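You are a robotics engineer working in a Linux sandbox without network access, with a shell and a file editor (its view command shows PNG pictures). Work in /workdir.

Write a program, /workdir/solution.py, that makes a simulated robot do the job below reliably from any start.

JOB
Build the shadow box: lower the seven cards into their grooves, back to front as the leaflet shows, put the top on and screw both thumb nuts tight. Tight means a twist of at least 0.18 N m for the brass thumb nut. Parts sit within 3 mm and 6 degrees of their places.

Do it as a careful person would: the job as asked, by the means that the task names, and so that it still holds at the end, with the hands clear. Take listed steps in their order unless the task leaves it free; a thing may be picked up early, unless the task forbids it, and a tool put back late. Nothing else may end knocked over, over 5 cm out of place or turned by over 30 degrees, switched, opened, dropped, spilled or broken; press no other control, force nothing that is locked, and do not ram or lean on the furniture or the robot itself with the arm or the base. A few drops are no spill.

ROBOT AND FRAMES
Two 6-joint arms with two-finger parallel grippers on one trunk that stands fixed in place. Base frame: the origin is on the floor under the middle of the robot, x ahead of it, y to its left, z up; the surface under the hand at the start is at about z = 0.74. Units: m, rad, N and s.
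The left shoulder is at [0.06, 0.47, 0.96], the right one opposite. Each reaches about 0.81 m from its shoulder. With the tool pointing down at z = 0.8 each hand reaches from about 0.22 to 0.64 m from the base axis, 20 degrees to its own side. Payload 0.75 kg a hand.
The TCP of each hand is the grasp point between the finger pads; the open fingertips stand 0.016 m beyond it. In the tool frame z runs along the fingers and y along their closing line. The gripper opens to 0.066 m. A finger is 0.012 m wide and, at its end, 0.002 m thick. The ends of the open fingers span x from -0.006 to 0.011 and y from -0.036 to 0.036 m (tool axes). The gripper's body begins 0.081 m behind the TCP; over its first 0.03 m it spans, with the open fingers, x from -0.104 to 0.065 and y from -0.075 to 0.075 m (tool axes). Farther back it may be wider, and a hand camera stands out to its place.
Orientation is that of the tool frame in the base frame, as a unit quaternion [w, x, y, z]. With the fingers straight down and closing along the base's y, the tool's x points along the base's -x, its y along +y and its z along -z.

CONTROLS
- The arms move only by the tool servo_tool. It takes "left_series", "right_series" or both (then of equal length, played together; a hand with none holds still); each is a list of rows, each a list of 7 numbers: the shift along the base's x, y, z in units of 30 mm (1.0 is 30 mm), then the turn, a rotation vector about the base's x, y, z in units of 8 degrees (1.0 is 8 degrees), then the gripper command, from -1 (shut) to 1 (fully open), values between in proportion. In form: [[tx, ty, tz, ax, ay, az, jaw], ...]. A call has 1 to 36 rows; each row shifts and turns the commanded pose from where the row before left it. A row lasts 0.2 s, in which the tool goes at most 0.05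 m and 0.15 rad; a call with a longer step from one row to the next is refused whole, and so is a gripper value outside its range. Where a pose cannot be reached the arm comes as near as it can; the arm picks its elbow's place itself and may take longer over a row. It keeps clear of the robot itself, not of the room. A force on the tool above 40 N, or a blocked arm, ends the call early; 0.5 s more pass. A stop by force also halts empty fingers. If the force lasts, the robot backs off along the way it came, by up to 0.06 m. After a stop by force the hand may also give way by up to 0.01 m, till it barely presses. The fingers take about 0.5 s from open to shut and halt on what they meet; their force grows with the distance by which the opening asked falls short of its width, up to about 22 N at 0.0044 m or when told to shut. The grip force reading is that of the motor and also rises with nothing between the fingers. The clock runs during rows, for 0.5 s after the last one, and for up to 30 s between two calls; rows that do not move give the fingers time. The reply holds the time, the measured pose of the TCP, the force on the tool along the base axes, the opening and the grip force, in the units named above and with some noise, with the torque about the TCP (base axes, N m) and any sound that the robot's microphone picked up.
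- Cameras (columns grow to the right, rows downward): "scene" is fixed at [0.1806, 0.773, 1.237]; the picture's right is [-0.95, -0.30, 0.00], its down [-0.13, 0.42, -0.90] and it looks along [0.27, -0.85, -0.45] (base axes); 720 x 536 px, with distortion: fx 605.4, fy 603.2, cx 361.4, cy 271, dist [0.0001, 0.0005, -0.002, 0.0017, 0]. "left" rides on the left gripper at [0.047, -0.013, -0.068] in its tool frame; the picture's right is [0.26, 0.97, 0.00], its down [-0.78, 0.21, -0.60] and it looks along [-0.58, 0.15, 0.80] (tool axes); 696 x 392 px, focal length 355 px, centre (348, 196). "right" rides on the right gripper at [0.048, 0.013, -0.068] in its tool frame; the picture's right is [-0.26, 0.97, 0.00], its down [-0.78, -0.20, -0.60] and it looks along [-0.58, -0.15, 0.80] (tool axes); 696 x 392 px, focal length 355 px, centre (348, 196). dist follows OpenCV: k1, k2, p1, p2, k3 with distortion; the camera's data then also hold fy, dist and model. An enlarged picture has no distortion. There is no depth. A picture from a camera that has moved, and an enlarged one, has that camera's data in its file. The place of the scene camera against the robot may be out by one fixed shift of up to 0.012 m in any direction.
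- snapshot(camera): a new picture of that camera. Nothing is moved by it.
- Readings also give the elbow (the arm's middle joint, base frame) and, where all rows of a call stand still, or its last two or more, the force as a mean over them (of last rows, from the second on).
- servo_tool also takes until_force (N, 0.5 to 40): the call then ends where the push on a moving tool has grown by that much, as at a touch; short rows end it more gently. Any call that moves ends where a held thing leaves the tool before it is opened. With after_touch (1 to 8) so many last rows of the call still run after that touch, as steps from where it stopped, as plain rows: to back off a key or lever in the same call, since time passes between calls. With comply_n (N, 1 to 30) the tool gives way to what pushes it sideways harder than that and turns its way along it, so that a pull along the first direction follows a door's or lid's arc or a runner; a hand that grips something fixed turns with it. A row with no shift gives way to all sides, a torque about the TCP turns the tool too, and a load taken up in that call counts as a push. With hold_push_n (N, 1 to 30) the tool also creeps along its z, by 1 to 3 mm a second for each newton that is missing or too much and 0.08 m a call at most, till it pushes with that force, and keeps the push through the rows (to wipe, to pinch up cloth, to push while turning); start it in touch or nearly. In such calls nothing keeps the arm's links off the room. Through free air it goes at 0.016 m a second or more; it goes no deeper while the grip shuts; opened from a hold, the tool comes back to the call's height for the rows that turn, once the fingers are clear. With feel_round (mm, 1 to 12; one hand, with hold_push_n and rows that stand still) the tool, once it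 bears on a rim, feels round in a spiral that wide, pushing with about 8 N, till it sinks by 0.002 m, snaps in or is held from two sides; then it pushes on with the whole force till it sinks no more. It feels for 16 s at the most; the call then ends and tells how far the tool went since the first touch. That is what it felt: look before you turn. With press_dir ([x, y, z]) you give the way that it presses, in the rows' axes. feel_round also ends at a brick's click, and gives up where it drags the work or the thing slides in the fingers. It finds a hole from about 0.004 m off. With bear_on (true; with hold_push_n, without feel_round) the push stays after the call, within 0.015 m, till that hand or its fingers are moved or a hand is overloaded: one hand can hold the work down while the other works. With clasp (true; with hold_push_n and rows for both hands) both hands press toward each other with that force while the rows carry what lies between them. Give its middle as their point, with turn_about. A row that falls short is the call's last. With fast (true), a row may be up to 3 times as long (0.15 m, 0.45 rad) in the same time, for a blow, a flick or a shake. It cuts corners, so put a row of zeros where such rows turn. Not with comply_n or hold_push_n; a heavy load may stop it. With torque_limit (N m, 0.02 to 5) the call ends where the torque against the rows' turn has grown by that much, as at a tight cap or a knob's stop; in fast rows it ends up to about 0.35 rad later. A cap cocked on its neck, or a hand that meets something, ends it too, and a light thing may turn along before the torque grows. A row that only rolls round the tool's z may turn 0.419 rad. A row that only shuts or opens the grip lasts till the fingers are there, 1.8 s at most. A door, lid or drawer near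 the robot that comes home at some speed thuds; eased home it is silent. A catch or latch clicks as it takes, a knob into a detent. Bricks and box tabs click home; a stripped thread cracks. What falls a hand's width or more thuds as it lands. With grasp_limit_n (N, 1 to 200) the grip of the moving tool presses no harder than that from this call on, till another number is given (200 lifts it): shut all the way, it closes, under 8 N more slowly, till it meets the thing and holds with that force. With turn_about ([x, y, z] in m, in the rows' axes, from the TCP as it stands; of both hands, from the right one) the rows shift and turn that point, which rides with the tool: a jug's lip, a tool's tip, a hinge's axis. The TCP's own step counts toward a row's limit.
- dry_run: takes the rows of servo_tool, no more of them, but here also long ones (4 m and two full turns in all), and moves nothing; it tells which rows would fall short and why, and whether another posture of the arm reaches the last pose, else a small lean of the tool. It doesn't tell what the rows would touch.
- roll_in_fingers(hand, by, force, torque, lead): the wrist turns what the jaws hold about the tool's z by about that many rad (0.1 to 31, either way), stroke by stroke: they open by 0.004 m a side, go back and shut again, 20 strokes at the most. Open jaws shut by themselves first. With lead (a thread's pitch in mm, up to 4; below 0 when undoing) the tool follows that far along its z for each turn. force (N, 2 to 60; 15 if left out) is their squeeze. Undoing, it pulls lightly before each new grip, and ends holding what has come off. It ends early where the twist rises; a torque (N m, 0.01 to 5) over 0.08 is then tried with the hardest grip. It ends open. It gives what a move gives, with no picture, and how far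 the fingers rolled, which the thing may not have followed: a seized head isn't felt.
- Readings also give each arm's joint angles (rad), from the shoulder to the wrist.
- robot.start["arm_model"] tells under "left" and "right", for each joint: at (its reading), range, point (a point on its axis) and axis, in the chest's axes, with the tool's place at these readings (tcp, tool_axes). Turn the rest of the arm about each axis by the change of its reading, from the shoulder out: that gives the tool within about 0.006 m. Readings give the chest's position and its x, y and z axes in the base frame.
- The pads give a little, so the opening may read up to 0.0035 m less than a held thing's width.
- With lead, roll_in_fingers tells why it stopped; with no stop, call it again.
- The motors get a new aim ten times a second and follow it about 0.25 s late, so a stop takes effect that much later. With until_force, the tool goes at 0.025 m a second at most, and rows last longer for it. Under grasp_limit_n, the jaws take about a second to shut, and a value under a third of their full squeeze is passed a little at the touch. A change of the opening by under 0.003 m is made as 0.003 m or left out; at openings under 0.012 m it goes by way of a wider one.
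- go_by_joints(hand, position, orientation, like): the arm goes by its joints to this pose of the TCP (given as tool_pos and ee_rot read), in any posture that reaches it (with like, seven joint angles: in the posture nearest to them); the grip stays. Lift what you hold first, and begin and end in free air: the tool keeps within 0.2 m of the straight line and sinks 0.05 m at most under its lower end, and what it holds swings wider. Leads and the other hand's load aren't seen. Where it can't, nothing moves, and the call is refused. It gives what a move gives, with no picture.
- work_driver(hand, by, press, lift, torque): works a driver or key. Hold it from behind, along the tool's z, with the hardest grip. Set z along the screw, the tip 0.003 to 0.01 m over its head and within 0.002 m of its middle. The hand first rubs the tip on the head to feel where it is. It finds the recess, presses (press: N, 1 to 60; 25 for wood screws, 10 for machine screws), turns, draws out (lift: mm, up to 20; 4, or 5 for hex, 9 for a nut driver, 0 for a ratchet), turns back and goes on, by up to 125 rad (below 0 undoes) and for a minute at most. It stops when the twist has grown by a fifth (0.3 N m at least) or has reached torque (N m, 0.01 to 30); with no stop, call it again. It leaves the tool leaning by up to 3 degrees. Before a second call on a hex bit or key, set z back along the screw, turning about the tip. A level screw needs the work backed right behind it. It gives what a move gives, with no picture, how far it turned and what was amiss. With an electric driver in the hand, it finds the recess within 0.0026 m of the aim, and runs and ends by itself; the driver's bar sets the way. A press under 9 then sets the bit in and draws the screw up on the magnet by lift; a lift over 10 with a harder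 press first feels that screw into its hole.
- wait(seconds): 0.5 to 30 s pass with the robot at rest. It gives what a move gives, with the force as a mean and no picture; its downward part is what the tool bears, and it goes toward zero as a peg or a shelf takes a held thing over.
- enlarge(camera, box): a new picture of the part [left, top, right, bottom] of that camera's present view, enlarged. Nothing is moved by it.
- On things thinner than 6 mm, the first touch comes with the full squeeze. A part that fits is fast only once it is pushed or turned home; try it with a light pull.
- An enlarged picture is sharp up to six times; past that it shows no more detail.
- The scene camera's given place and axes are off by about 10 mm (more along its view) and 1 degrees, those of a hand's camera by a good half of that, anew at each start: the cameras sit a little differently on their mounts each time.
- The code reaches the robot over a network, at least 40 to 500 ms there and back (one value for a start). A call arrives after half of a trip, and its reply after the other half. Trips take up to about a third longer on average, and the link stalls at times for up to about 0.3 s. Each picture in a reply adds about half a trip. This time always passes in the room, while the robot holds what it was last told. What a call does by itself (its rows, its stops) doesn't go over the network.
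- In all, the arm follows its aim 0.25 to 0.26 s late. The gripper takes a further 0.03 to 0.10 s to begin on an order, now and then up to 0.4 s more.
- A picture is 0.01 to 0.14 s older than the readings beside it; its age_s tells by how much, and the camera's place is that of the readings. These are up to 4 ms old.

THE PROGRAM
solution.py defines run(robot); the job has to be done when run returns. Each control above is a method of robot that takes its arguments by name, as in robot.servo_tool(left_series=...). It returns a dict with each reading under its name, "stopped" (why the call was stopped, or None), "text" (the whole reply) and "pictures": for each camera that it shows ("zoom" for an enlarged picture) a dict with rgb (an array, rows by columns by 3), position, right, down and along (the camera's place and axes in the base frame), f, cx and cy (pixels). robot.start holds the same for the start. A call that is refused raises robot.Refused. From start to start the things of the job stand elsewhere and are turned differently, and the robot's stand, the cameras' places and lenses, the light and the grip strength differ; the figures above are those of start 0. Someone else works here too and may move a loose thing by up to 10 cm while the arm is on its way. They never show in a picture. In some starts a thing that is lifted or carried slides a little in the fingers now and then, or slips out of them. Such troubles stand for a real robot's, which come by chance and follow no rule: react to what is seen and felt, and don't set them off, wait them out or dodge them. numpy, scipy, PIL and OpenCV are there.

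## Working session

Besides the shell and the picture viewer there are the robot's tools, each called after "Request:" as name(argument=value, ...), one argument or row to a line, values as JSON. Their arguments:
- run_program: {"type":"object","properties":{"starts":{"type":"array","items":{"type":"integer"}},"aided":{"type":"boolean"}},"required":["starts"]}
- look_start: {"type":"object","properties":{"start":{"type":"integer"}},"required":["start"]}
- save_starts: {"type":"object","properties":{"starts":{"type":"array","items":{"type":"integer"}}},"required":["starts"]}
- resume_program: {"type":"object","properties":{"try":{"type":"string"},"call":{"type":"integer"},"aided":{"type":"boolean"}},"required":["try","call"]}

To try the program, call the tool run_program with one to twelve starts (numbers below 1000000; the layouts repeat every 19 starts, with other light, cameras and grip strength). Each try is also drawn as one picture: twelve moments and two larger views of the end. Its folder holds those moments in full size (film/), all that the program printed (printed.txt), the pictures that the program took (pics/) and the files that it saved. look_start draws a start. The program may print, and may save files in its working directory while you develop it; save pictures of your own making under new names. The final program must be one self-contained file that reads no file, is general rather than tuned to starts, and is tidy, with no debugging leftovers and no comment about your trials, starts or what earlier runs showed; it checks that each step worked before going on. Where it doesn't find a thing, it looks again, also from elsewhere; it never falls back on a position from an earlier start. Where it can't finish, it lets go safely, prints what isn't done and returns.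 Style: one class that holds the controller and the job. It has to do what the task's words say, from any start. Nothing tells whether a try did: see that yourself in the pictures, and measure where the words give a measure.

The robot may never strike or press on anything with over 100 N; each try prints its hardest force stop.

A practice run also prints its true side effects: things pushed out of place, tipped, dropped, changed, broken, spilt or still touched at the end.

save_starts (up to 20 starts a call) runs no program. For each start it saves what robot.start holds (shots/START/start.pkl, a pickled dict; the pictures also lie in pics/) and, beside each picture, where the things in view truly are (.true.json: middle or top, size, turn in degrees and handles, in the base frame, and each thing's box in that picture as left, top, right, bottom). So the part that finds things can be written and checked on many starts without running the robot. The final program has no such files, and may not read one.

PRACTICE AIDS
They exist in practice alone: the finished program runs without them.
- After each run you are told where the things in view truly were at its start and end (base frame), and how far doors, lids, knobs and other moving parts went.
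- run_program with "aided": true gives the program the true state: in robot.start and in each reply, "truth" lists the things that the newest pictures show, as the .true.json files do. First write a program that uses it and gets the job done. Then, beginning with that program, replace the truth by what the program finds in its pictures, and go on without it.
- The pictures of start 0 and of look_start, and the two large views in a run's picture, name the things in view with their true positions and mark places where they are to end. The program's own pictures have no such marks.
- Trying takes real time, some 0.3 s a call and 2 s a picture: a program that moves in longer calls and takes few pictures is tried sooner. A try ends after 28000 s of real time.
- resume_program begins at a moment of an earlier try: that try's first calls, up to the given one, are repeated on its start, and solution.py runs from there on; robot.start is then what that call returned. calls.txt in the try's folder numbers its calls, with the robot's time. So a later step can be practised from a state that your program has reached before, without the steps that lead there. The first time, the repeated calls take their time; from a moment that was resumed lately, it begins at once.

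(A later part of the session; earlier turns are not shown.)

```bash
cd /workdir; cat src/f_find.py src/g_frame.py
```

```text
    # Finding things

    def find_eye(self, pic):
        """The camera's place on its hand, from the outlines of the open fingers."""
        hand = pic["hand"]
        bright = pic["rgb"].max(2, keepdims=True).repeat(3, 2)
        whole = variant(pic, clear=np.ones_like(pic["clear"]))
        fingers, spread = finger_model(pic["opening"]), [0.01] * 3 + [0.006] * 3
        guesses = [shift(x, y, z) @ inv(self.mounts[hand] @ pic["turned"]) for z in np.linspace(-0.016, 0.016, 9)
                   for x in np.linspace(-0.012, 0.012, 5) for y in np.linspace(-0.012, 0.012, 5)]
        T, _, _ = fit(variant(whole, tone=soften(np.clip(bright, 50, 125))), fingers, guesses, 21, spread,
                      slide=True, reaches=(10, 8, 5, 4))
        T, quality, _ = refine(variant(whole, tone=soften(bright)), fingers, T, spread, reaches=(3, 2))
        return quality, inv(pic["turned"] @ T)

    def on_plane(self, pic, pixel, height):
        """The point at that height over the tray's floor that the pixel shows."""
        camera = self.camera(pic)
        ray = camera[:3, :3] @ [pixel[0] - pic["cx"], pixel[1] - pic["cy"], pic["f"]]
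        return camera[:3, 3] + ray * (self.floor + height - camera[2, 3]) / min(ray[2], -1e-6)

    def patches(self, pic, height, least):
        """Where the picture's paint lies on the table in patches of at least that area, largest first."""
        joined = cv2.morphologyEx(np.uint8(pic["paint"] > 0.5), cv2.MORPH_CLOSE, np.ones((5, 5)))
        _, _, stats, middles = cv2.connectedComponentsWithStats(joined)
        found = []
        for area, pixel in zip(stats[1:, cv2.CC_STAT_AREA], middles[1:]):
            if area > 20:
                point = self.on_plane(pic, pixel, height)
                area *= (norm(point - self.camera(pic)[:3, 3]) / pic["f"]) ** 2
                if area > least and 0.15 < point[0] < 0.78 and abs(point[1]) < 0.65:
                    found.append((area, point - [0, 0, height]))
        return [point for _, point in sorted(found, key=lambda item: -item[0])[:4]]

    def fit_standing(self, pic, shape, guesses, within, spread, blockers=()):
        """Fit a thing that stands at the guesses' height, up to within from them. Returns its pose and the quality."""
        camera = self.camera(pic)
        back = inv(camera)
        middle = (shape["a"].max(0) + shape["a"].min(0)) / 2
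        for radius in (within, 0.006):
            radius *= pic["f"] / norm(apply(back @ guesses[0], middle))
            T, quality, _ = fit(pic, shape, [back @ guess for guess in guesses], min(radius, 150), spread, blockers)
            if T is None:
                return None, 0
            found = camera @ T
            height = guesses[0][2, 3] + middle[2] - self.floor
            guesses = [level(self.on_plane(pic, project(pic, apply(T, middle)), height) - middle, yaw_of(found))]
        return found, quality * self.share_in_view(pic, shape, T)

    @staticmethod
    def share_in_view(pic, shape, T):
        wide = variant(pic, cx=pic["cx"] + 500, cy=pic["cy"] + 500, clear=np.pad(np.ones_like(pic["clear"]), 500, "edge"))
        return len(edge_points(pic, shape, T, 6, False)[0]) / max(len(edge_points(wide, shape, T, 6, False)[0]), 1)

    def spot_frame(self, pic):
        """The frame's pose in the camera's frame and the quality, with nothing known of its place."""
        best = (None, 0)
        for point in self.patches(painted(pic, "oak"), 0.05, 0.005):
            guesses = []
            for yaw in np.arange(-30, 31, 10) * DEG:
                T = inv(self.camera(pic)) @ level(point, yaw)
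                middle = apply(T, [0, 0, 0.05])
                guesses += [pose(middle * farther, rotmat(unit(middle) * roll * DEG)) @ T
                            for roll in (-4, 0, 4) for farther in np.linspace(-0.12, 0.12, 7)]
            T, quality, _ = fit(pic, self.shape, guesses, 0.08 * pic["f"], [0.02] * 3 + [0.1] * 3)
            if quality > best[1] and self.share_in_view(pic, self.shape, T) > 0.6:
                best = (T, quality)
        return best

    def sight_frame(self, pic, blockers=()):
        """The frame's pose in the camera's frame and the quality, sought first where it was last seen."""
        expected = inv(self.camera(pic)) @ self.frame
        blockers = list(blockers) + [(shape, expected @ place) for shape, place in self.fitted]
        middle = apply(expected, [0, 0, 0.05])
        for radius, changes in ((0.03, [(0, 0)]), (0.08, [(f, r) for f in np.linspace(-0.06, 0.06, 7) for r in (-3, 0, 3)])):
            guesses = [pose(middle * farther, rotmat(unit(middle) * roll * DEG)) @ expected for farther, roll in changes]
            T, quality, _ = fit(pic, self.shape, guesses, radius * pic["f"], [0.02] * 3 + [0.1] * 3, blockers)
            if quality > 0.6:
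                break
        return (T, quality) if quality > 0.5 else self.spot_frame(pic)

    def spot(self, pic, part):
        """The pose and the quality of the best match for a loose part in the picture."""
        back = inv(self.camera(pic))
        pic = variant(pic, clear=pic["clear"] & ~silhouette(pic, BULK, back @ self.frame))
        if part in CARDS:
            pic = painted(pic, part)
            spread = [0.01, 0.01, 0.002, 0.005, 0.02, 0.05]
            found = [self.fit_standing(pic, CARD, [level(point, yaw) for yaw in np.arange(-84, 85, 6) * DEG], 0.05, spread)
                     for point in self.patches(pic, 0.04, 0.0005)]
        elif part == "nut":
            brass, spread = painted(pic, "brass"), [0.01, 0.01, 0.001, 0.003, 0.003, 0.01]
            found = [self.fit_standing(pic, NUT, [level(point, 0)], 0.01, spread) for point in self.patches(brass, 0.01, 0.0002)]
            found = [(T, quality * painted_share(brass, NUT, back @ T)) for T, quality in found if quality]
        else:
            oak, found = painted(pic, "oak"), []
            for point in self.patches(oak, 0.015, 0.002):
                guesses = [back @ level(point + [0, 0, 0.009], yaw) for yaw in np.arange(0, 180, 6) * DEG]
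                T, quality, _ = fit(pic, TOP, guesses, 0.12 * pic["f"], [0.02] * 3 + [0.1] * 3, reaches=(12, 8, 5, 3, 2))
                if quality:
                    found.append((inv(back) @ T, quality * self.share_in_view(pic, TOP, T) * painted_share(oak, TOP, T)))
        return max(found, key=lambda item: item[1], default=(None, 0))

    def nearer_hand(self, point):
        return "left" if point[1] > self.frame[1, 3] else "right"

    def find(self, part):
        """Look for a loose part: where it was last seen, and then all over the table."""
        targets = [self.places[part][:3, 3]] if part in self.places else []
        targets += [self.home[:3, 3] + [x, side * y, 0] for x, y in ((0, 0.32), (0, 0.16), (-0.15, 0.3), (-0.15, 0.1), (0.12, 0.3), (0, 0.45))
                    for side in (1, -1)]
        for target in targets:
            for _ in range(2):
                hand = self.nearer_hand(target)
                T, quality = self.spot(self.view(hand, target + [0, 0, 0.03], 0, 60, 0.31), part)
                self.note("find", part, quality, None if T is None else untwist(T) * [1e3, 1e3, 1e3, 57, 57, 57])
                if quality < 0.25:
                    break
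                if quality > (0.55 if part == "top" else 0.45) and norm((T[:3, 3] - target)[:2]) < 0.05:
                    self.places[part] = T
                    return T
                target = T[:3, 3]
        raise Trouble("it is nowhere to be seen")

    def calibrate(self, sightings):
        """Fit the joint offsets, the cameras' places and the frame's pose to all sightings of the frame."""
        corners = np.array([[x, y, z] for x in (-0.039, 0.039) for y in (-0.074, 0.074) for z in (0, WALL_TOP)])
        first = self.camera(sightings[0][0]) @ sightings[0][1]
        start = np.r_[first[:2, 3], self.floor, yaw_of(first), np.zeros(24)]
        spread = np.r_[1, 1, 0.005, 1, ([0.012, 0.007, 0.012, 0.035, 0.035, 0.045] + [0.0005] * 3 + [0.003] * 3) * 2]
        eyes = dict(self.eyes)

        def adopt(values):
            self.frame, self.floor = level(values[:3], values[3]), values[2]
            for hand, own in zip(SIDE, values[4:].reshape(2, 12)):
                self.offsets[hand], self.eyes[hand] = own[:6], eyes[hand] @ twist(own[6:])

        def misses(values):
            adopt(values)
            apart = [(project(pic, apply(inv(self.camera(pic)) @ self.frame, corners)) - project(pic, apply(T, corners))) / pic["f"]
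                     for pic, T in sightings]
            return np.r_[np.ravel(apart) / 0.002, (values - start) / spread]

        result = least_squares(misses, start, x_scale=0.01, loss="soft_l1")
        adopt(result.x)
        return norm(result.fun[:-len(start)].reshape(len(sightings), -1), axis=1) / 4

    def seek_frame(self):
        """Look from place to place till the frame shows. Returns the pictures that show it, each with its pose there."""
        for x, y in ((0.47, -0.02), (0.53, 0.08), (0.53, -0.12), (0.38, 0.08), (0.38, -0.12)):
            pics = [self.view(hand, np.array([x, y, 0.77]), 30, 50, 0.38) for hand in SIDE]
            spotted = [(pic, *self.spot_frame(pic)) for pic in pics]
            self.note("frame", [round(quality, 2) for _, _, quality in spotted])
            sightings = [(pic, T) for pic, T, quality in spotted if quality > 0.5]
            for pic, T in sightings:
                self.frame = self.camera(pic) @ T
                return sightings
        raise Trouble("the frame is nowhere to be seen")

    def survey(self):
        """Look over the table, find the frame and calibrate the arms on it."""
        pics = []
        for hand, side in SIDE.items():
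            for azimuth in (0, 25, -25):
                pic = self.view(hand, np.array([0.47, side * 0.26 - 0.02, 0.77]), azimuth, 55, 0.38)
                quality, eye = self.find_eye(pic)
                self.note("eye", hand, quality)
                if quality > 0.75:
                    break
            else:
                raise Trouble(f"the {hand} camera does not show its fingers")
            self.eyes[hand] = eye
            pics.append(self.develop(pic))
        sightings = self.seek_frame()
        self.calibrate(sightings)
        for hand in SIDE:
            for azimuth, dip in ((10, 40), (65, 30), (35, 35), (25, 55), (50, 45)):
                pic = self.view(hand, apply(self.frame, [0, 0, 0.055]), azimuth, dip, 0.28, 1.3)
                T, quality = self.sight_frame(pic)
                self.note("frame", quality)
                if quality > 0.5:
                    sightings.append((pic, T))
                if sum(seen["hand"] == hand for seen, _ in sightings) == 3:
                    break
        misses = self.calibrate(sightings)
        self.note("calibrated", misses, self.frame[:3, 3] / MM, yaw_of(self.frame) / DEG)
        if len(misses) < 5 or misses.max() > 3:
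            raise Trouble("the pictures of the frame do not agree")
        self.home = self.frame
        self.rim = self.find_rim(pics + [pic for pic, _ in sightings])
        pics = [self.view(hand, apply(self.frame, [0.01, side * 0.19, 0.05]), 8, 52, 0.33) for hand, side in SIDE.items()] + pics
        for part in CARDS + ["top", "nut"]:
            for pic in pics:
                T, quality = self.spot(pic, part)
                if quality > (0.55 if part == "top" else 0.45):
                    self.places[part] = T
                    self.note(part, quality, T[:3, 3] / MM, rotvec(T[:3, :3]) / DEG)
                    break

    def find_rim(self, pics):
        """The x at which the tray's free floor ends in front of the frame."""
        xs = self.frame[0, 3] - np.arange(0.056, 0.25, 0.004)
        points = np.stack(np.broadcast_arrays(xs[:, None], self.frame[1, 3] + np.linspace(-0.09, 0.09, 19), self.floor), 2)
        free = np.zeros(points.shape[:2], bool)
        for pic in pics:
            pixels = project(pic, apply(inv(self.camera(pic)), points))
            free |= sample(np.pad(painted(pic, "tray")["paint"], 1), pixels + 1) > 0.5
        return xs[np.argmin(np.r_[free.mean(1)[:-1] > 0.85, False])]

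    def note(self, *words):
        pass
    # The frame

    @staticmethod
    def pinch(hand, point, yaw, lean):
        """The tool pose that closes along the x axis of that yaw on the point, leaning toward its own side."""
        axes = rotmat([0, 0, yaw]) @ tool_pose((0, 0, 0), SIDE[hand] * 90 * DEG, (-SIDE[hand] * lean, 0))[:3, :3]
        return pose(point - axes @ FINGERTIP, axes)

    def least_lean(self, hand, points, yaw):
        for lean in np.arange(24, 47, 2) * DEG:
            if all(self.stretch(hand, self.pinch(hand, point, yaw, lean)) < REACH for point in points):
                break
        return lean

    def watch(self, hand):
        """Bring the hand to where it sees the frame and what is held over it."""
        goal = self.reachable(hand, self.viewpoint(hand, apply(self.frame, [0, 0, 0.118]), -SIDE[hand] * 58 * DEG, 28 * DEG, 0.28))
        distance, angle = self.miss(hand, goal)
        if distance > 0.025 or angle > 0.07:
            self.travel(hand, goal)

    def see_with_frame(self, hand, blockers=()):
        """A picture by the other hand, in which the frame is measured anew."""
        watcher = OTHER[hand]
        pic = self.look(watcher, apply(self.frame, [0, 0, 0.128]), 1.2)
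        back = inv(self.camera(pic))
        fingers = finger_model(self.state[hand + "_opening"], whole=True)
        pic["clear"] = pic["clear"] & ~silhouette(pic, fingers, back @ self.tool(hand), 3)
        T, quality = self.sight_frame(pic, [(shape, back @ place) for shape, place in blockers])
        self.note("frame", quality, None if T is None else untwist(inv(self.frame) @ inv(back) @ T) * [1e3, 1e3, 1e3, 57, 57, 57])
        if quality < 0.45:
            raise Trouble("the frame is not in sight")
        self.frame = inv(back) @ T
        return pic

    def stud_stretch(self, place):
        """How far the arms must stretch to stand upright over the studs of a frame at that place."""
        return max(self.stretch(hand, tool_pose(apply(place, [0, side * STUD_Y, 0.12]), 0)) for hand, side in SIDE.items())

    def working_place(self):
        """The nearest free place on the tray at which both hands reach their studs from straight above."""
        x, y, _ = self.frame[:3, 3]
        ends = np.array([self.places[colour][1, 3] for colour in CARDS if colour in self.places]) - y
        room = [min([0.03, *(np.abs(ends[side * ends > 0]) - 0.16)]) for side in (-1, 1)]
        places = [level([to_x, to_y, self.floor], 0) for to_x in np.arange(min(self.rim + 0.062, x), x + MM, 0.004)
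                  for to_y in y + np.linspace(-room[0], room[1], 13)]
        return min(places, key=lambda place: 20 * max(self.stud_stretch(place) - 0.562, 0) + norm((place - self.frame)[:2, 3]))

    def carry_frame(self, hand, grip, width, goal):
        """Take the frame with that grip, given in its own axes, and set it down at the goal."""
        self.watch(OTHER[hand])
        for _ in range(3):
            above = shift(z=0.065) @ self.frame @ grip
            self.travel(hand, self.reachable(hand, above))
            self.see_with_frame(hand)
            if norm((self.frame @ grip - above)[:2, 3]) < 0.008:
                break
        self.grasp(hand, self.frame @ grip, 0.04, width)
        del self.taken[hand]
        start, end = self.tool(hand), goal @ grip
        self.move(hand, self.reachable(hand, shift(z=0.01) @ start), pace=0.008)
        self.move(hand, self.reachable(hand, shift(z=0.01) @ end), pace=0.015)
        self.settle(hand, self.reachable(hand, shift(z=0.006) @ end), 4 * MM, 2)
        self.move(hand, self.reachable(hand, shift(z=-0.002) @ end), pace=0.006, pressing=True)
        self.frame = self.tool(hand) @ inv(grip)
        self.release(hand, 0.04)
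        self.watch(OTHER[hand])
        self.see_with_frame(hand)
        if norm((self.frame - goal)[:2, 3]) > 0.025:
            raise Trouble("the frame has not come along")

    def draw_frame_near(self):
        """Carry the empty frame by a side wall to the working place."""
        if self.stud_stretch(self.frame) > 0.575:
            hand = "left" if self.frame[1, 3] > 0 else "right"
            axes = tool_pose((0, 0, 0), 0, (0, -28 * DEG))[:3, :3]
            grip = pose([0, SIDE[hand] * 64.3 * MM, WALL_TOP - 0.016] - axes @ FINGERTIP, axes)
            self.carry_frame(hand, grip, 19.5 * MM, self.working_place())

    def put_box_back(self):
        """Carry the finished box by its knob to where the frame stood."""
        if norm((self.frame - self.home)[:2, 3]) > 0.03:
            hand = "left" if self.home[1, 3] > 0 else "right"
            held, _ = self.round_grip(hand, [0, 0, WALL_TOP + 0.0105], self.frame, [self.home])
            self.carry_frame(hand, inv(held), 21.4 * MM, self.home)
```

```bash
cd /workdir; cat src/h_cards.py src/i_top.py
```

```text
    # The cards

    def take_card(self, hand, colour):
        """Lift the card out of its holder. Returns its pose in the tool's frame."""
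        card = self.places[colour]
        top, yaw = apply(card, [0, 0, CARD_HEIGHT]), yaw_of(card)
        lean = self.least_lean(hand, [top + [0, 0, 0.02], apply(self.frame, [GROOVES[colour], 0, STUD_TOP + CARD_HEIGHT])], yaw)
        self.travel(hand, self.pinch(hand, top + [0, 0, 0.06], yaw, lean))
        self.move(hand, self.reachable(hand, self.pinch(hand, top + [0, 0, 0.04], yaw, lean)))
        guesses = [level(card[:3, 3], yaw + turn) for turn in np.arange(-12, 13, 3) * DEG]
        seen, quality = self.fit_standing(painted(self.look(hand), colour), CARD, guesses, 0.015, [0.01, 0.01, 0.001, 0.003, 0.02, 0.05])
        self.note(colour, quality, None if seen is None else ((apply(seen, [0, 0, CARD_HEIGHT]) - top) / MM, rotvec(seen[:3, :3]) / DEG))
        if quality < 0.1:
            raise Trouble("it is not where it was seen")
        card = level(card[:3, 3], yaw_of(seen)) @ shift(-apply(inv(seen), top)[0])
        self.grasp(hand, self.pinch(hand, apply(card, [0, 0, CARD_HEIGHT - 0.008]), yaw_of(card), lean), 0.024, 2.4 * MM)
        held = inv(self.tool(hand)) @ card
        self.rise(hand, 0.025, pace=0.012)
        return held

    def measure_card(self, hand, colour, held):
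        """Find the frame and the held card in the other hand's picture. Returns the card's pose in the tool's frame."""
        pic = self.see_with_frame(hand, [(CARD, self.tool(hand) @ held)])
        back = inv(self.camera(pic))
        tool, blockers = back @ self.tool(hand), [(FRAME, back @ self.frame)]
        pic, grip = painted(pic, colour), shift(z=CARD_HEIGHT)
        slid = [shift(y=y) @ grip @ twist([0, 0, 0, roll * DEG, 0, 0]) @ inv(grip)
                for y in np.linspace(-0.02, 0.02, 5) for roll in range(-24, 25, 4)]
        for changes in ([np.eye(4)], slid):
            T, quality, _ = fit(pic, CARD, [tool @ held @ c for c in changes], 0.05 * pic["f"], [0.01] * 3 + [0.1] * 3, blockers)
            if quality > 0.7:
                break
        self.note(colour, quality, None if T is None else untwist(shift(-GROOVES[colour]) @ inv(back @ self.frame) @ T) * [1e3, 1e3, 1e3, 57, 57, 57],
                  "moved", None if T is None else untwist(inv(tool @ held) @ T) * [1e3, 1e3, 1e3, 57, 57, 57])
        if quality < 0.5:
            raise Trouble("it is not in the fingers")
        # The picture is least sure of the distance, which the pinch tells as well.
        tip = apply(tool, FINGERTIP)
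        return inv(tool) @ pose(tip * 0.5 * apply(inv(T), tip)[0] / (tip @ T[:3, 0])) @ T

    def card_is_home(self, hand, colour):
        """Whether the other hand sees the card's colour end just where its top edge belongs."""
        seat = shift(GROOVES[colour], 0, GROOVE_FOOT)
        pic = painted(self.see_with_frame(hand, [(CARD, self.frame @ seat)]), colour)
        points = np.stack(np.broadcast_arrays(0, np.linspace(-0.04, 0.04, 17), CARD_HEIGHT + np.array([[-5], [-3], [5], [7]]) * MM), 2)
        share = sample(pic["paint"], project(pic, apply(inv(self.camera(pic)) @ self.frame @ seat, points)))
        self.note("seat", colour, share.mean(1))
        self.tag = ""
        if share[:2].mean() - share[2:].mean() < 0.25:
            return False
        self.fitted.append((CARD, seat))
        return True

    def insert_card(self, colour):
        hand = self.nearer_hand((self.places[colour] if colour in self.places else self.find(colour))[:3, 3])
        self.watch(OTHER[hand])
        held = self.take_card(hand, colour)

        def holding_at(height):
            return self.frame @ shift(GROOVES[colour], 0, height) @ inv(held)

        def lower_corners():
            corners = np.array([[0, CARD_END, 0], [0, -CARD_END, 0]])
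            return apply(shift(-GROOVES[colour]) @ inv(self.frame) @ self.tool(hand) @ held, corners) - corners

        high = holding_at(STUD_TOP + 0.015)
        self.rise(hand, high[2, 3] - self.tool(hand)[2, 3], pace=0.03)
        self.move(hand, high)
        for _ in range(4):
            held = self.measure_card(hand, colour, held)
            self.settle(hand, holding_at(STUD_TOP + 0.008), 3 * MM)
            for _ in range(6):
                self.move(hand, holding_at(WALL_TOP + 0.005), pace=0.012)
                if (np.abs(lower_corners()[:, :2]) < [1.2 * MM, 2 * MM]).all():
                    break
            self.move(hand, holding_at(WALL_TOP - 0.016), pace=0.008, pressing=True)
            held = self.measure_card(hand, colour, held)
            if (np.abs(lower_corners()) < [3.5 * MM, 6 * MM, WALL_TOP - 0.007]).all():
                break
            self.rise(hand, 0.035, pace=0.012)
        else:
            raise Trouble("it does not enter its groove")
        self.move(hand, holding_at(GROOVE_FOOT + 0.012), pace=0.012, pressing=True)
        self.note("down", lower_corners().ravel() / MM)
        self.release(hand, 0.014)
        self.tag = "seat " + colour
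        if not self.card_is_home(hand, colour):
            raise Trouble("it has not gone down its groove")
    # The top

    def strain(self, hand, T):
        """How awkward it is for the arm to have its tool at T."""
        yaw, *lean = tool_angles(T)
        return (max(self.stretch(hand, T) - 0.56, 0) / 0.02) ** 4 + ((SIDE[hand] * yaw / DEG - 20) / 80) ** 4 + (norm(lean) / DEG / 30) ** 2

    def round_grip(self, hand, point, place, goals, leans=(0, 10, 20, 30)):
        """The grip on a round part that suits its place and one of its goals best. Returns the part's pose in the tool's frame, and that goal."""
        choices = []
        for lean in leans:
            for yaw in range(0, 360, 15):
                axes = rotmat([0, 0, yaw * DEG]) @ tool_pose((0, 0, 0), 0, (0, -lean * DEG))[:3, :3]
                grip = pose(point - axes @ FINGERTIP, axes)
                choices += [(self.strain(hand, place @ grip) + self.strain(hand, goal @ grip), inv(grip), goal) for goal in goals]
        return min(choices, key=lambda choice: choice[0])[1:]

    def measure_top(self, hand, held):
        pic = self.see_with_frame(hand, [(TOP, self.tool(hand) @ held)])
        tool = inv(self.camera(pic)) @ self.tool(hand)
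        turned = [twist([0, 0, 0, x * DEG, y * DEG, z * DEG]) for x in (-6, 0, 6) for y in (-6, 0, 6) for z in (-6, 0, 6)]
        for changes in ([np.eye(4)], turned):
            T, quality, _ = fit(pic, TOP, [tool @ held @ c for c in changes], 0.04 * pic["f"], [0.01] * 3 + [0.1] * 3)
            if quality > 0.7:
                break
        if quality < 0.5:
            raise Trouble("it is not in the fingers")
        self.note("top", quality, untwist(inv(self.frame) @ self.camera(pic) @ T) * [1e3, 1e3, 1e3, 57, 57, 57],
                  "moved", untwist(inv(tool @ held) @ T) * [1e3, 1e3, 1e3, 57, 57, 57])
        return inv(tool) @ T

    def put_top_on(self):
        top = self.find("top")
        hand = self.nearer_hand(top[:3, 3])
        self.watch(OTHER[hand])
        ends = [self.frame @ level([0, 0, STUD_TOP], turn) for turn in (0, np.pi)]
        held, end = self.round_grip(hand, [0, 0, 10.5 * MM], top, ends)
        turn = inv(ends[0]) @ end
        self.travel(hand, shift(z=0.05) @ top @ inv(held))
        pic = self.look(hand)
        back = inv(self.camera(pic))
        T, quality, _ = fit(pic, TOP, [back @ top], 0.06 * pic["f"], [0.005] * 3 + [0.03] * 3, slide=True)
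        self.note("top", quality, None if T is None else untwist(inv(back @ top) @ T) * [1e3, 1e3, 1e3, 57, 57, 57])
        if quality < 0.45:
            raise Trouble("it is not where it was seen")
        top = inv(back) @ T
        self.grasp(hand, top @ inv(held), 0.05, 21.4 * MM)
        held = inv(self.tool(hand)) @ top

        def holding_at(height):
            return self.frame @ shift(z=height) @ turn @ inv(held)

        def holes():
            studs = np.array([[0, STUD_Y, 0], [0, -STUD_Y, 0]])
            return apply(inv(self.frame) @ self.tool(hand) @ held @ turn, studs) - studs

        high = holding_at(STUD_TOP + 0.027)
        self.rise(hand, 0.03, pace=0.012)
        self.rise(hand, high[2, 3] - self.tool(hand)[2, 3], pace=0.03)
        self.move(hand, high)
        for _ in range(6):
            held = self.measure_top(hand, held)
            self.move(hand, holding_at(STUD_TOP + 0.008), pace=0.012)
            held = self.measure_top(hand, held)
            for _ in range(8):
                self.move(hand, holding_at(STUD_TOP + 0.004), pace=0.012)
                self.note("holes", holes().ravel() / MM)
                if (norm(holes()[:, :2], axis=1) < 1.2 * MM).all():
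                    break
            self.move(hand, holding_at(STUD_TOP - 0.012), pace=0.006, pressing=True)
            held = self.measure_top(hand, held)
            if (holes()[:, 2] < STUD_TOP - 0.005).all():
                break
            self.rise(hand, 0.02, pace=0.012)
        else:
            raise Trouble("it does not go onto the studs")
        self.move(hand, holding_at(WALL_TOP), pace=0.008, pressing=True)
        self.release(hand, 0.04)
        held = self.measure_top(hand, inv(self.tool(hand)) @ self.frame @ shift(z=WALL_TOP) @ turn)
        self.note("holes", holes().ravel() / MM)
        if (np.abs(holes() - [0, 0, WALL_TOP]) > 3.5 * MM).any():
            raise Trouble("it does not lie on the frame")
        self.shape = BOX
```

```bash
cd /workdir; cat src/j_nuts.py src/k_job.py; cat dev/devrun.py dev/rep.py dev/build.py dev/final.py
```

```text
    # The nuts

    def measure_nut(self, pic, guess):
        """The pose in the tool's frame of the nut that is near the fingers."""
        eye = self.eyes[pic["hand"]]
        T, quality, _ = fit(pic, NUT, [inv(eye) @ guess], 0.1 * pic["f"], [0.01, 0.01, 0.01, 0.03, 0.03, 0.001], slide=True)
        if quality < 0.55:
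            self.note("nut", quality)
            raise Trouble("the nut is not at the fingers")
        self.note("nut", quality, painted_share(painted(pic, "brass"), NUT, T), untwist(inv(guess) @ eye @ T) * [1e3, 1e3, 1e3, 57, 57, 57], (eye @ T)[:3, 3] / MM,
                  "in frame", (inv(self.frame) @ self.camera(pic) @ T)[:3, 3] / MM)
        return eye @ T

    def measure_nut_and_box(self, hand, guess):
        """Measure the nut, and the box under it, in one picture by that hand."""
        pic = self.look(hand)
        nut = self.measure_nut(pic, guess)
        back = inv(self.camera(pic))
        blockers = [(NUT, back @ self.tool(hand) @ nut)]
        T, quality, _ = fit(pic, BOX, [back @ self.frame], 0.08 * pic["f"], [0.005] * 3 + [0.01] * 3, blockers, slide=True)
        self.note("box", quality, None if T is None else untwist(inv(self.frame) @ inv(back) @ T) * [1e3, 1e3, 1e3, 57, 57, 57])
        if quality > 0.4:
            self.frame = inv(back) @ T
        return nut

    def put_nut_on(self, side):
        nut = self.find("nut")
        hand, stud = self.nearer_hand(nut[:3, 3]), SIDE[side] * STUD_Y
        self.watch(OTHER[hand])
        ends = [self.frame @ level([0, stud, STUD_TOP + 0.015], turn) for turn in np.arange(0, 360, 15) * DEG]
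        held, end = self.round_grip(hand, [0, 0, 5.5 * MM], level(nut[:3, 3], 0), ends)
        turn = inv(ends[0]) @ end
        self.travel(hand, level(nut[:3, 3], 0) @ inv(held) @ shift(z=-0.045))
        seen = self.tool(hand) @ self.measure_nut(self.look(hand), inv(self.tool(hand)) @ level(nut[:3, 3], 0))
        nut = level(seen[:3, 3], 0)
        self.grasp(hand, nut @ inv(held), 0.042, 25.4 * MM)
        held = inv(self.tool(hand)) @ nut

        def holding_at(height, aside=(0, 0)):
            return self.frame @ shift(aside[0], stud + aside[1], height) @ turn @ inv(held)

        def hole():
            return (inv(self.frame) @ self.tool(hand) @ held)[:3, 3] - [0, stud, 0]

        high = holding_at(STUD_TOP + 0.03)
        self.rise(hand, 0.03, pace=0.012)
        self.rise(hand, high[2, 3] - self.tool(hand)[2, 3], pace=0.03)
        self.move(hand, high)
        self.see_with_frame(hand, [(NUT, self.tool(hand) @ held)])
        for aside in np.array([(0, 0), (0, 0), (0, -1), (0, 1), (1, 0), (-1, 0), (1, -1), (-1, 1), (1, 1), (-1, -1)]) * 1.3 * MM:
            self.move(hand, holding_at(STUD_TOP + 0.014), pace=0.012)
            held = self.measure_nut_and_box(hand, held)
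            for _ in range(6):
                self.move(hand, holding_at(STUD_TOP + 0.004, aside), pace=0.012)
                self.note("hole", hole() / MM)
                if norm(hole()[:2] - aside) < 1 * MM:
                    break
            self.move(hand, holding_at(THREAD_TOP - 0.005, aside), pace=0.006, pressing=True)
            held = self.measure_nut_and_box(hand, held)
            self.note("hole", hole() / MM)
            if hole()[2] < THREAD_TOP + 0.0045:
                break
        else:
            raise Trouble("it does not go onto its stud")
        self.release(hand, 0.04)

    def wrist(self, hand):
        """The last joint's angle, counted the way that tightens."""
        return -SIDE[hand] * self.angles(hand)[5]

    def roll(self, hand, by, rate=0.41, **options):
        """Set the jaws, then turn the last joint alone."""
        count = int(abs(by) / rate) + 1
        return self.play(hand, [np.zeros(6)] + [np.r_[0, 0, 0, self.spindles[hand] * by / count]] * count, **options)

    def find_spindle(self, hand, by):
        """Learn the axis of the commanded pose, from which the tool sags, by the wobble of a roll in free air."""
        self.spindles[hand] = before = self.reading(hand)[:3, 2]
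        turn = rotmat(before * by)
        self.roll(hand, by)
        wobble = np.linalg.lstsq(turn - np.eye(3), self.reading(hand)[:3, 2] - before, rcond=1e-3)[0]
        self.spindles[hand] = unit(before + turn @ wobble)
        self.note("wobble", wobble * 1e3)

    def steady_box(self, hand):
        """Hold the box by the nut on the hand's side, too lightly to undo it."""
        nut = self.frame @ shift(0, SIDE[hand] * STUD_Y, NUT_SEAT + 0.003)
        grip = self.pinch(hand, apply(nut, [0, 0, 0.01]), yaw_of(self.frame), 55 * DEG) @ shift(z=0.004)
        self.jaws[hand] = 0.05
        self.travel(hand, shift(z=0.02) @ grip @ shift(z=-0.03))
        self.move(hand, grip @ shift(z=-0.025))
        seen = self.tool(hand) @ self.measure_nut(self.look(hand), inv(self.tool(hand)) @ nut)
        grip = pose((seen - nut)[:3, 3]) @ grip
        self.move(hand, grip, pace=0.012)
        self.settle(hand, grip, 1.8 * MM)
        if self.grip(hand, 0, grasp_limit_n=12) < 0.02:
            raise Trouble("the other hand missed its hold")

    def centre_on_nut(self, hand):
        """Bring the fingers round the nut, just over the top and with the wrist's axis on the stud. Returns the nut's height."""
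        seat = shift(0, SIDE[hand] * STUD_Y, NUT_SEAT)
        for _ in range(5):
            nut = self.tool(hand) @ self.measure_nut_and_box(hand, inv(self.tool(hand)) @ self.frame @ seat @ shift(z=0.003))
            goal = tool_pose([*nut[:2, 3], (self.frame @ seat)[2, 3] + 0.019], yaw_of(self.frame) + 90 * DEG) @ shift(-0.7 * MM)
            off = apply(inv(goal), self.tool(hand)[:3, 3])
            self.note("off", off / MM)
            if (np.abs(off) < [2 * MM, 3.5 * MM, 1.9 * MM]).all():
                break
            if off[2] < -0.015:
                self.settle(hand, shift(z=0.018) @ goal, 2.5 * MM)
            self.move(hand, goal, pace=0.012)
            self.settle(hand, goal, 1.4 * MM, 3)
        return (inv(self.frame @ seat) @ nut)[2, 3]

    def firm_up(self, hand):
        """Turn the gripped nut on in small steps. Returns the greatest twist that the wrist bore over two of them."""
        twists, most = [0], 0
        while len(twists) < 10 and most < FIRM:
            self.play(hand, [np.r_[0, 0, 0, self.spindles[hand] * 0.04]] + [np.zeros(6)] * 2)
            if self.state[hand + "_opening"] < 0.021:
                break
            twists.append(-np.dot(self.state[hand + "_wrist_torque"], self.reading(hand)[:3, 2]))
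            self.note("twist", twists[-1], self.state[hand + "_opening"], self.wrist(hand), self.state[hand + "_finger_force"])
            most = max(most, np.mean(twists[-2:]))
        return most

    def tighten(self, hand):
        """Screw the nut on the hand's side down, stroke by stroke, while the other hand holds the box."""
        self.steady_box(OTHER[hand])
        for _ in range(4):
            self.jaws[hand] = 0.036
            self.travel(hand, tool_pose(apply(self.frame, [0, SIDE[hand] * STUD_Y, 0.155]), yaw_of(self.frame) - 50 * DEG))
            self.find_spindle(hand, -140 * DEG)
            for _ in range(20):
                height, start = self.centre_on_nut(hand), self.wrist(hand)
                self.note("height", height / MM)
                self.jaws[hand] = 0
                if self.roll(hand, min(3.6, 2.6 - start), 0.41 if height > 1.3 * MM else 0.2, torque_limit=0.12):
                    break
                self.jaws[hand] = 0.036
                self.roll(hand, start - self.wrist(hand))
            else:
                raise Trouble("the nut does not run down")
            borne = self.firm_up(hand) if height < 2.5 * MM else 0
            self.release(hand, 0.036)
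            if borne > TIGHT:
                break
        else:
            raise Trouble("the nut does not get tight")
        print(f"The {hand} nut is down and bore {borne:.2f} N m.")
        self.grip(OTHER[hand], 0.05, grasp_limit_n=200)
        self.release(OTHER[hand], 0.05)
    # The job

    def let_go(self):
        """Put what the hands hold back where it was taken, and lift them clear."""
        for hand in SIDE:
            if hand in self.taken:
                self.rise(hand, 0.03)
                self.travel(hand, shift(z=0.03) @ self.taken[hand], 0.23)
                self.settle(hand, shift(z=0.02) @ self.taken[hand])
                self.move(hand, self.taken[hand], pace=0.008, pressing=True)
            self.grip(hand, min(self.state[hand + "_opening"] + 0.02, OPEN), grasp_limit_n=200)
            self.release(hand, self.jaws[hand])

    def attempt(self, name, step, *arguments):
        """Do a step, starting it anew where it goes wrong. Returns whether it is done."""
        for count in range(4):
            try:
                self.note("STEP", name)
                if count and step == self.insert_card:
                    self.find(*arguments)
                step(*arguments)
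                return True
            except Trouble as trouble:
                self.note("TROUBLE", name, trouble)
                print(f"Trouble with {name}: {trouble}.")
                self.let_go()
        return False

    def build(self):
        steps = [("finding the parts", self.survey), ("drawing the frame near", self.draw_frame_near)]
        steps += [(f"putting the {colour} card in", self.insert_card, colour) for colour in CARDS]
        steps += [("putting the top on", self.put_top_on)]
        steps += [(f"putting the {side} nut on", self.put_nut_on, side) for side in SIDE]
        steps += [(f"tightening the {side} nut", self.tighten, side) for side in ("right", "left")]
        steps += [("putting the box back", self.put_box_back)]
        while steps and self.attempt(*steps[0]):
            del steps[0]
        for hand in SIDE:
            self.travel(hand, tool_pose([0.3, SIDE[hand] * 0.25, 1.0], 0))
        print("Not done: " + "; ".join(step[0] for step in steps) + "." if steps else "The shadow box is built.")
        self.note("DONE", len(steps))


def run(robot):
    ShadowBox(robot).build()
import sys; sys.path.insert(0,'/workdir/dev')
from harness import *
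def run(robot):
    s=Dev(robot)
    try:
        s.build()
    finally: s.dump()
import sys,re,glob
for d in sorted(glob.glob('/workdir/runs/%s_start*'%sys.argv[1])):
    L=open(d+'/log.txt').read().split('\n'); print('==',d.split('/')[-1],L[-2][:12])
    steps=[(i,l) for i,l in enumerate(L) if ' STEP ' in l]
    for (i,l),(j,_) in zip(steps,steps[1:]+[(len(L),'')]):
        seg=L[i:j]; name=l.split('STEP ')[1]; c0=int(l.split()[0]); c1=int(seg[-1].split()[0]) if seg[-1] else int(seg[-2].split()[0])
        f=lambda pat:[m.group(1) for x in seg for m in [re.search(pat,x)] if m]
        F=[max(abs(float(v)) for v in x.split(',')) for x in f(r' F \[(.*?)\]')]
        Fz=[float(x.split(',')[2]) for x in f(r' F \[(.*?)\]')]
        out='%3d %-28s n=%3d Fz%4.0f'%(c0,name.replace('putting ','')[:28],c1-c0,max(Fz or [0]))
        if 'finding' in name: out+=' '+' '.join(f(r'calibrated (.*)'))
        if 'card' in name:
            c=name.split()[2]; out+=' q '+' '.join(f(r'\d %s (\d[\.\d]{0,3})'%c))+' fr '+min(f(r'\d frame (\d[\.\d]{0,3})') or ['-'])+' seat '+' '.join(f(r'seat \w+ (.*)'))
            mv=[max(abs(float(v)) for v in x.split()) for x in f(r'moved \[(.*?)\]')]; out+=' mv '+' '.join('%.0f'%m for m in mv)
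        if 'top' in name: out+=' q '+' '.join(f(r'\d top (\d[\.\d]{0,3})'))+' '+(f(r'holes (.*)') or [''])[-1]+' mv '+' '.join('%.0f'%max(abs(float(v)) for v in x.split()) for x in f(r'moved \[(.*?)\]'))
        if 'nut on' in name: out+=' find '+' '.join(f(r'find nut (\d[\.\d]{0,3})'))+' q '+min(f(r'\d nut (\d[\.\d]{0,3})') or ['-'])+' tries %d'%(len(f(r'\d (box) '))//2)+' '+(f(r'hole (.*)') or [''])[-1]
        if 'tighten' in name: out+=' q '+min(f(r'\d nut (\d[\.\d]{0,3})') or ['-'])+' box '+min(f(r'\d box (\d[\.\d]{0,3})') or ['-'])+' strokes %d h %s'%(len(f(r'(height)')),(f(r'height (.*)') or [''])[-1])+' twist '+' '.join(f(r'twist (\S+)'))+' G '+(f(r'twist .* (\S+)$') or [''])[0]
        if 'frame' in name or 'box' in name: out+=' '+' '.join(f(r'\d frame (.*)')[-1:])
        print(out)
        for x in seg:
            if 'TROUBLE' in x or ('STOP' in x and 'torque grew' not in x): print('      !!',x[:260])
import glob
src='\n\n'.join(open(f).read() for f in sorted(glob.glob('/workdir/src/[a-z]_*.py')))
import re
src=re.sub(r'\n{3,}(    (?:def |# |@))',r'\n\n\1',src)
open('/workdir/dev/job.py','w').write(src)
import ast,re,subprocess
subprocess.run(['python3','/workdir/dev/build.py'])
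src=open('/workdir/dev/job.py').read(); drop=set()
for n in ast.walk(ast.parse(src)):
    if (isinstance(n,ast.Expr) and isinstance(n.value,ast.Call) and getattr(n.value.func,'attr','')=='note') or (isinstance(n,ast.Assign) and getattr(n.targets[0],'attr','')=='tag') or (isinstance(n,ast.FunctionDef) and n.name=='note'):
        drop|=set(range(n.lineno-1,n.end_lineno))
src='\n'.join(l for i,l in enumerate(src.split('\n')) if i not in drop)
src=re.sub(r'\n{3,}(    (?:def |# |@))',r'\n\n\1',src); src=re.sub(r'\n{4,}','\n\n\n',src)
compile(src,'s','exec'); assert 'note(' not in src and '.tag' not in src
open('/workdir/solution.py','w').write(src); print(len(src.split('\n')),'lines')
```

```bash
cd /workdir; cat dev/harness.py dev/tools.py dev/mont.py; ls runs | tail -30
```

```text
import sys,pickle,time,traceback,numpy as np
sys.path.insert(0,'/workdir/dev')
import job
from job import *
np.set_printoptions(precision=2,suppress=True,linewidth=200)
class Dev(ShadowBox):
    def __init__(s,robot):
        s.ncall=0; s.pics=[]; s.out=open('log.txt','w'); s.t0=time.time(); s.tag=''; s.moves=[]
        super().__init__(robot)
    def say(s,*a):
        print('%3d %5.1f'%(s.ncall,s.state['time_s']),*a,file=s.out,flush=True)
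    def note(s,*a): s.say(*[round(float(x),3) if isinstance(x,(float,np.floating)) else x for x in a])
    def call(s,name,**k):
        r=super().call(name,**k); s.ncall+=1
        if name not in('servo_tool','snapshot','enlarge','wait') or r['stopped']:
            s.say('  ',name,'STOP' if r['stopped'] else '',r['stopped'],[l for l in r['text'].split('\n') if not l.startswith(('left_','right_','chest','time_s','truth','left joints','right joints'))])
        return r
    def move(s,hand,*goals,**k):
        q0=s.angles(hand); r=super().move(hand,*goals,**k); T=s.tool(hand); g=goals[-1]
        q1=s.angles(hand); qg=inverse(s.arms[hand],g,q1+s.offsets[hand])-s.offsets[hand]
        s.moves.append((hand,q0,qg,q1))
        s.say('  mv',hand,np.round(g[:3,3]*1e3),np.round(tool_angles(g)/DEG),'err',np.round((T[:3,3]-g[:3,3])*1e3,1),'%.1fdeg'%(s.miss(hand,g)[1]/DEG),'st %.3f'%s.stretch(hand,g),'F',s.state[hand+'_contact_force'],'op',s.state[hand+'_opening'])
        return r
    def look(s,hand,*a,**k):
        p=super().look(hand,*a,**k)
        s.pics.append({**{k:p[k] for k in ('f','cx','cy','hand','angles','opening','turned')},'png':cv2.imencode('.png',p['rgb'])[1],'tag':s.tag,'frame':s.frame,'nfit':len(s.fitted),'box':s.shape is BOX,'call':s.ncall,'truth':s.state.get('truth'),'both':{h:(s.angles(h),s.state[h+'_opening']) for h in SIDE}})
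        return p
    def dump(s,name='log.pkl'):
        d={k:v for k,v in s.__dict__.items() if k not in('robot','out')}
        if name!='log.pkl': d['pics']=[]
        d['start']=s.__dict__.get('start') or s.robot.start
        pickle.dump(d,open(name,'wb')); s.say('DUMP',name)
def restore(f):
    d=pickle.load(open(f,'rb')); s=Dev.__new__(Dev); s.__dict__.update(d); s.out=sys.stdout
    s.robot=type('R',(),{'start':d['start']})
    for p in s.pics: p['rgb']=cv2.imdecode(p['png'],1)
    return s

def resume(robot,f):
    s=restore(f); s.robot=robot; s.state=robot.start; s.out=open('log.txt','w'); s.pics=[]
    return s
import sys; sys.path.insert(0,'/workdir/dev')
from harness import *
import glob
from PIL import Image
def draw(pic,items,k=1,step=3):
    im=cv2.resize(pic['rgb'],None,fx=k,fy=k,interpolation=cv2.INTER_CUBIC)
    p={**pic,'clear':np.ones(pic['rgb'].shape[:2],bool),'tone':pic['rgb']}
    for (m,T),col in zip(items,[(0,255,0),(255,0,255),(0,255,255),(255,0,0)]*4):
        if T is None: continue
        _,px,_=edge_points(p,m,T,step/k)
        for u in (px+0.5)*k-0.5: im[int(round(u[1])),int(round(u[0]))]=col
    return im
def save(ims,cols=2,out='/workdir/pics/a.png',scale=1):
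    h=max(i.shape[0] for i in ims); w=max(i.shape[1] for i in ims)
    W=np.zeros((h*((len(ims)+cols-1)//cols),w*min(cols,len(ims)),3),np.uint8)
    for k,i in enumerate(ims):
        if i.ndim==2: i=np.repeat(i[...,None],3,2)
        W[h*(k//cols):h*(k//cols)+i.shape[0],w*(k%cols):w*(k%cols)+i.shape[1]]=i
    if scale!=1: W=cv2.resize(W,None,fx=scale,fy=scale,interpolation=cv2.INTER_AREA)
    Image.fromarray(W).save(out)
def truth(s,name):
    for T in [p['truth'] for p in s.pics[::-1]]+[s.start.get('truth')]:
        f=[t for t in T or [] if name in t['name']]
        if f: return f
    return []
def sil(pic,m,T):
    mask=np.zeros(pic['rgb'].shape[:2],np.uint8)
    for V in m['hulls']:
        C=apply(T,V)
        cv2.fillConvexPoly(mask,cv2.convexHull(np.int32(project(pic,C)*8)),1,shift=3)
    return mask
import sys,glob
from PIL import Image,ImageDraw
def mont(fs,out,cols=3,w=600):
    ims=[Image.open(f).convert('RGB') for f in fs]
    h=max(int(i.height*w/i.width) for i in ims)
    W=Image.new('RGB',(w*min(cols,len(ims)),h*((len(ims)+cols-1)//cols)))
    for k,(i,f) in enumerate(zip(ims,fs)):
        i=i.resize((w,int(i.height*w/i.width)),Image.LANCZOS); ImageDraw.Draw(i).text((3,3),f.split('/')[-1],fill=(255,255,0)); W.paste(i,(w*(k%cols),h*(k//cols)))
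    W.save(out)
if __name__=='__main__': mont(sys.argv[3:],'/workdir/pics/a.png',int(sys.argv[1]),int(sys.argv[2]))
031_start1
031_start10
031_start2
031_start3
031_start4
031_start5
031_start7
031_start8
031_start9
032_start0
032_start1
032_start25
033_start11
033_start14
033_start2
033_start7
034_start41
034_start54
035_start100
035_start101
035_start102
035_start103
035_start104
035_start105
035_start106
035_start107
035_start108
035_start109
035_start110
035_start111
```

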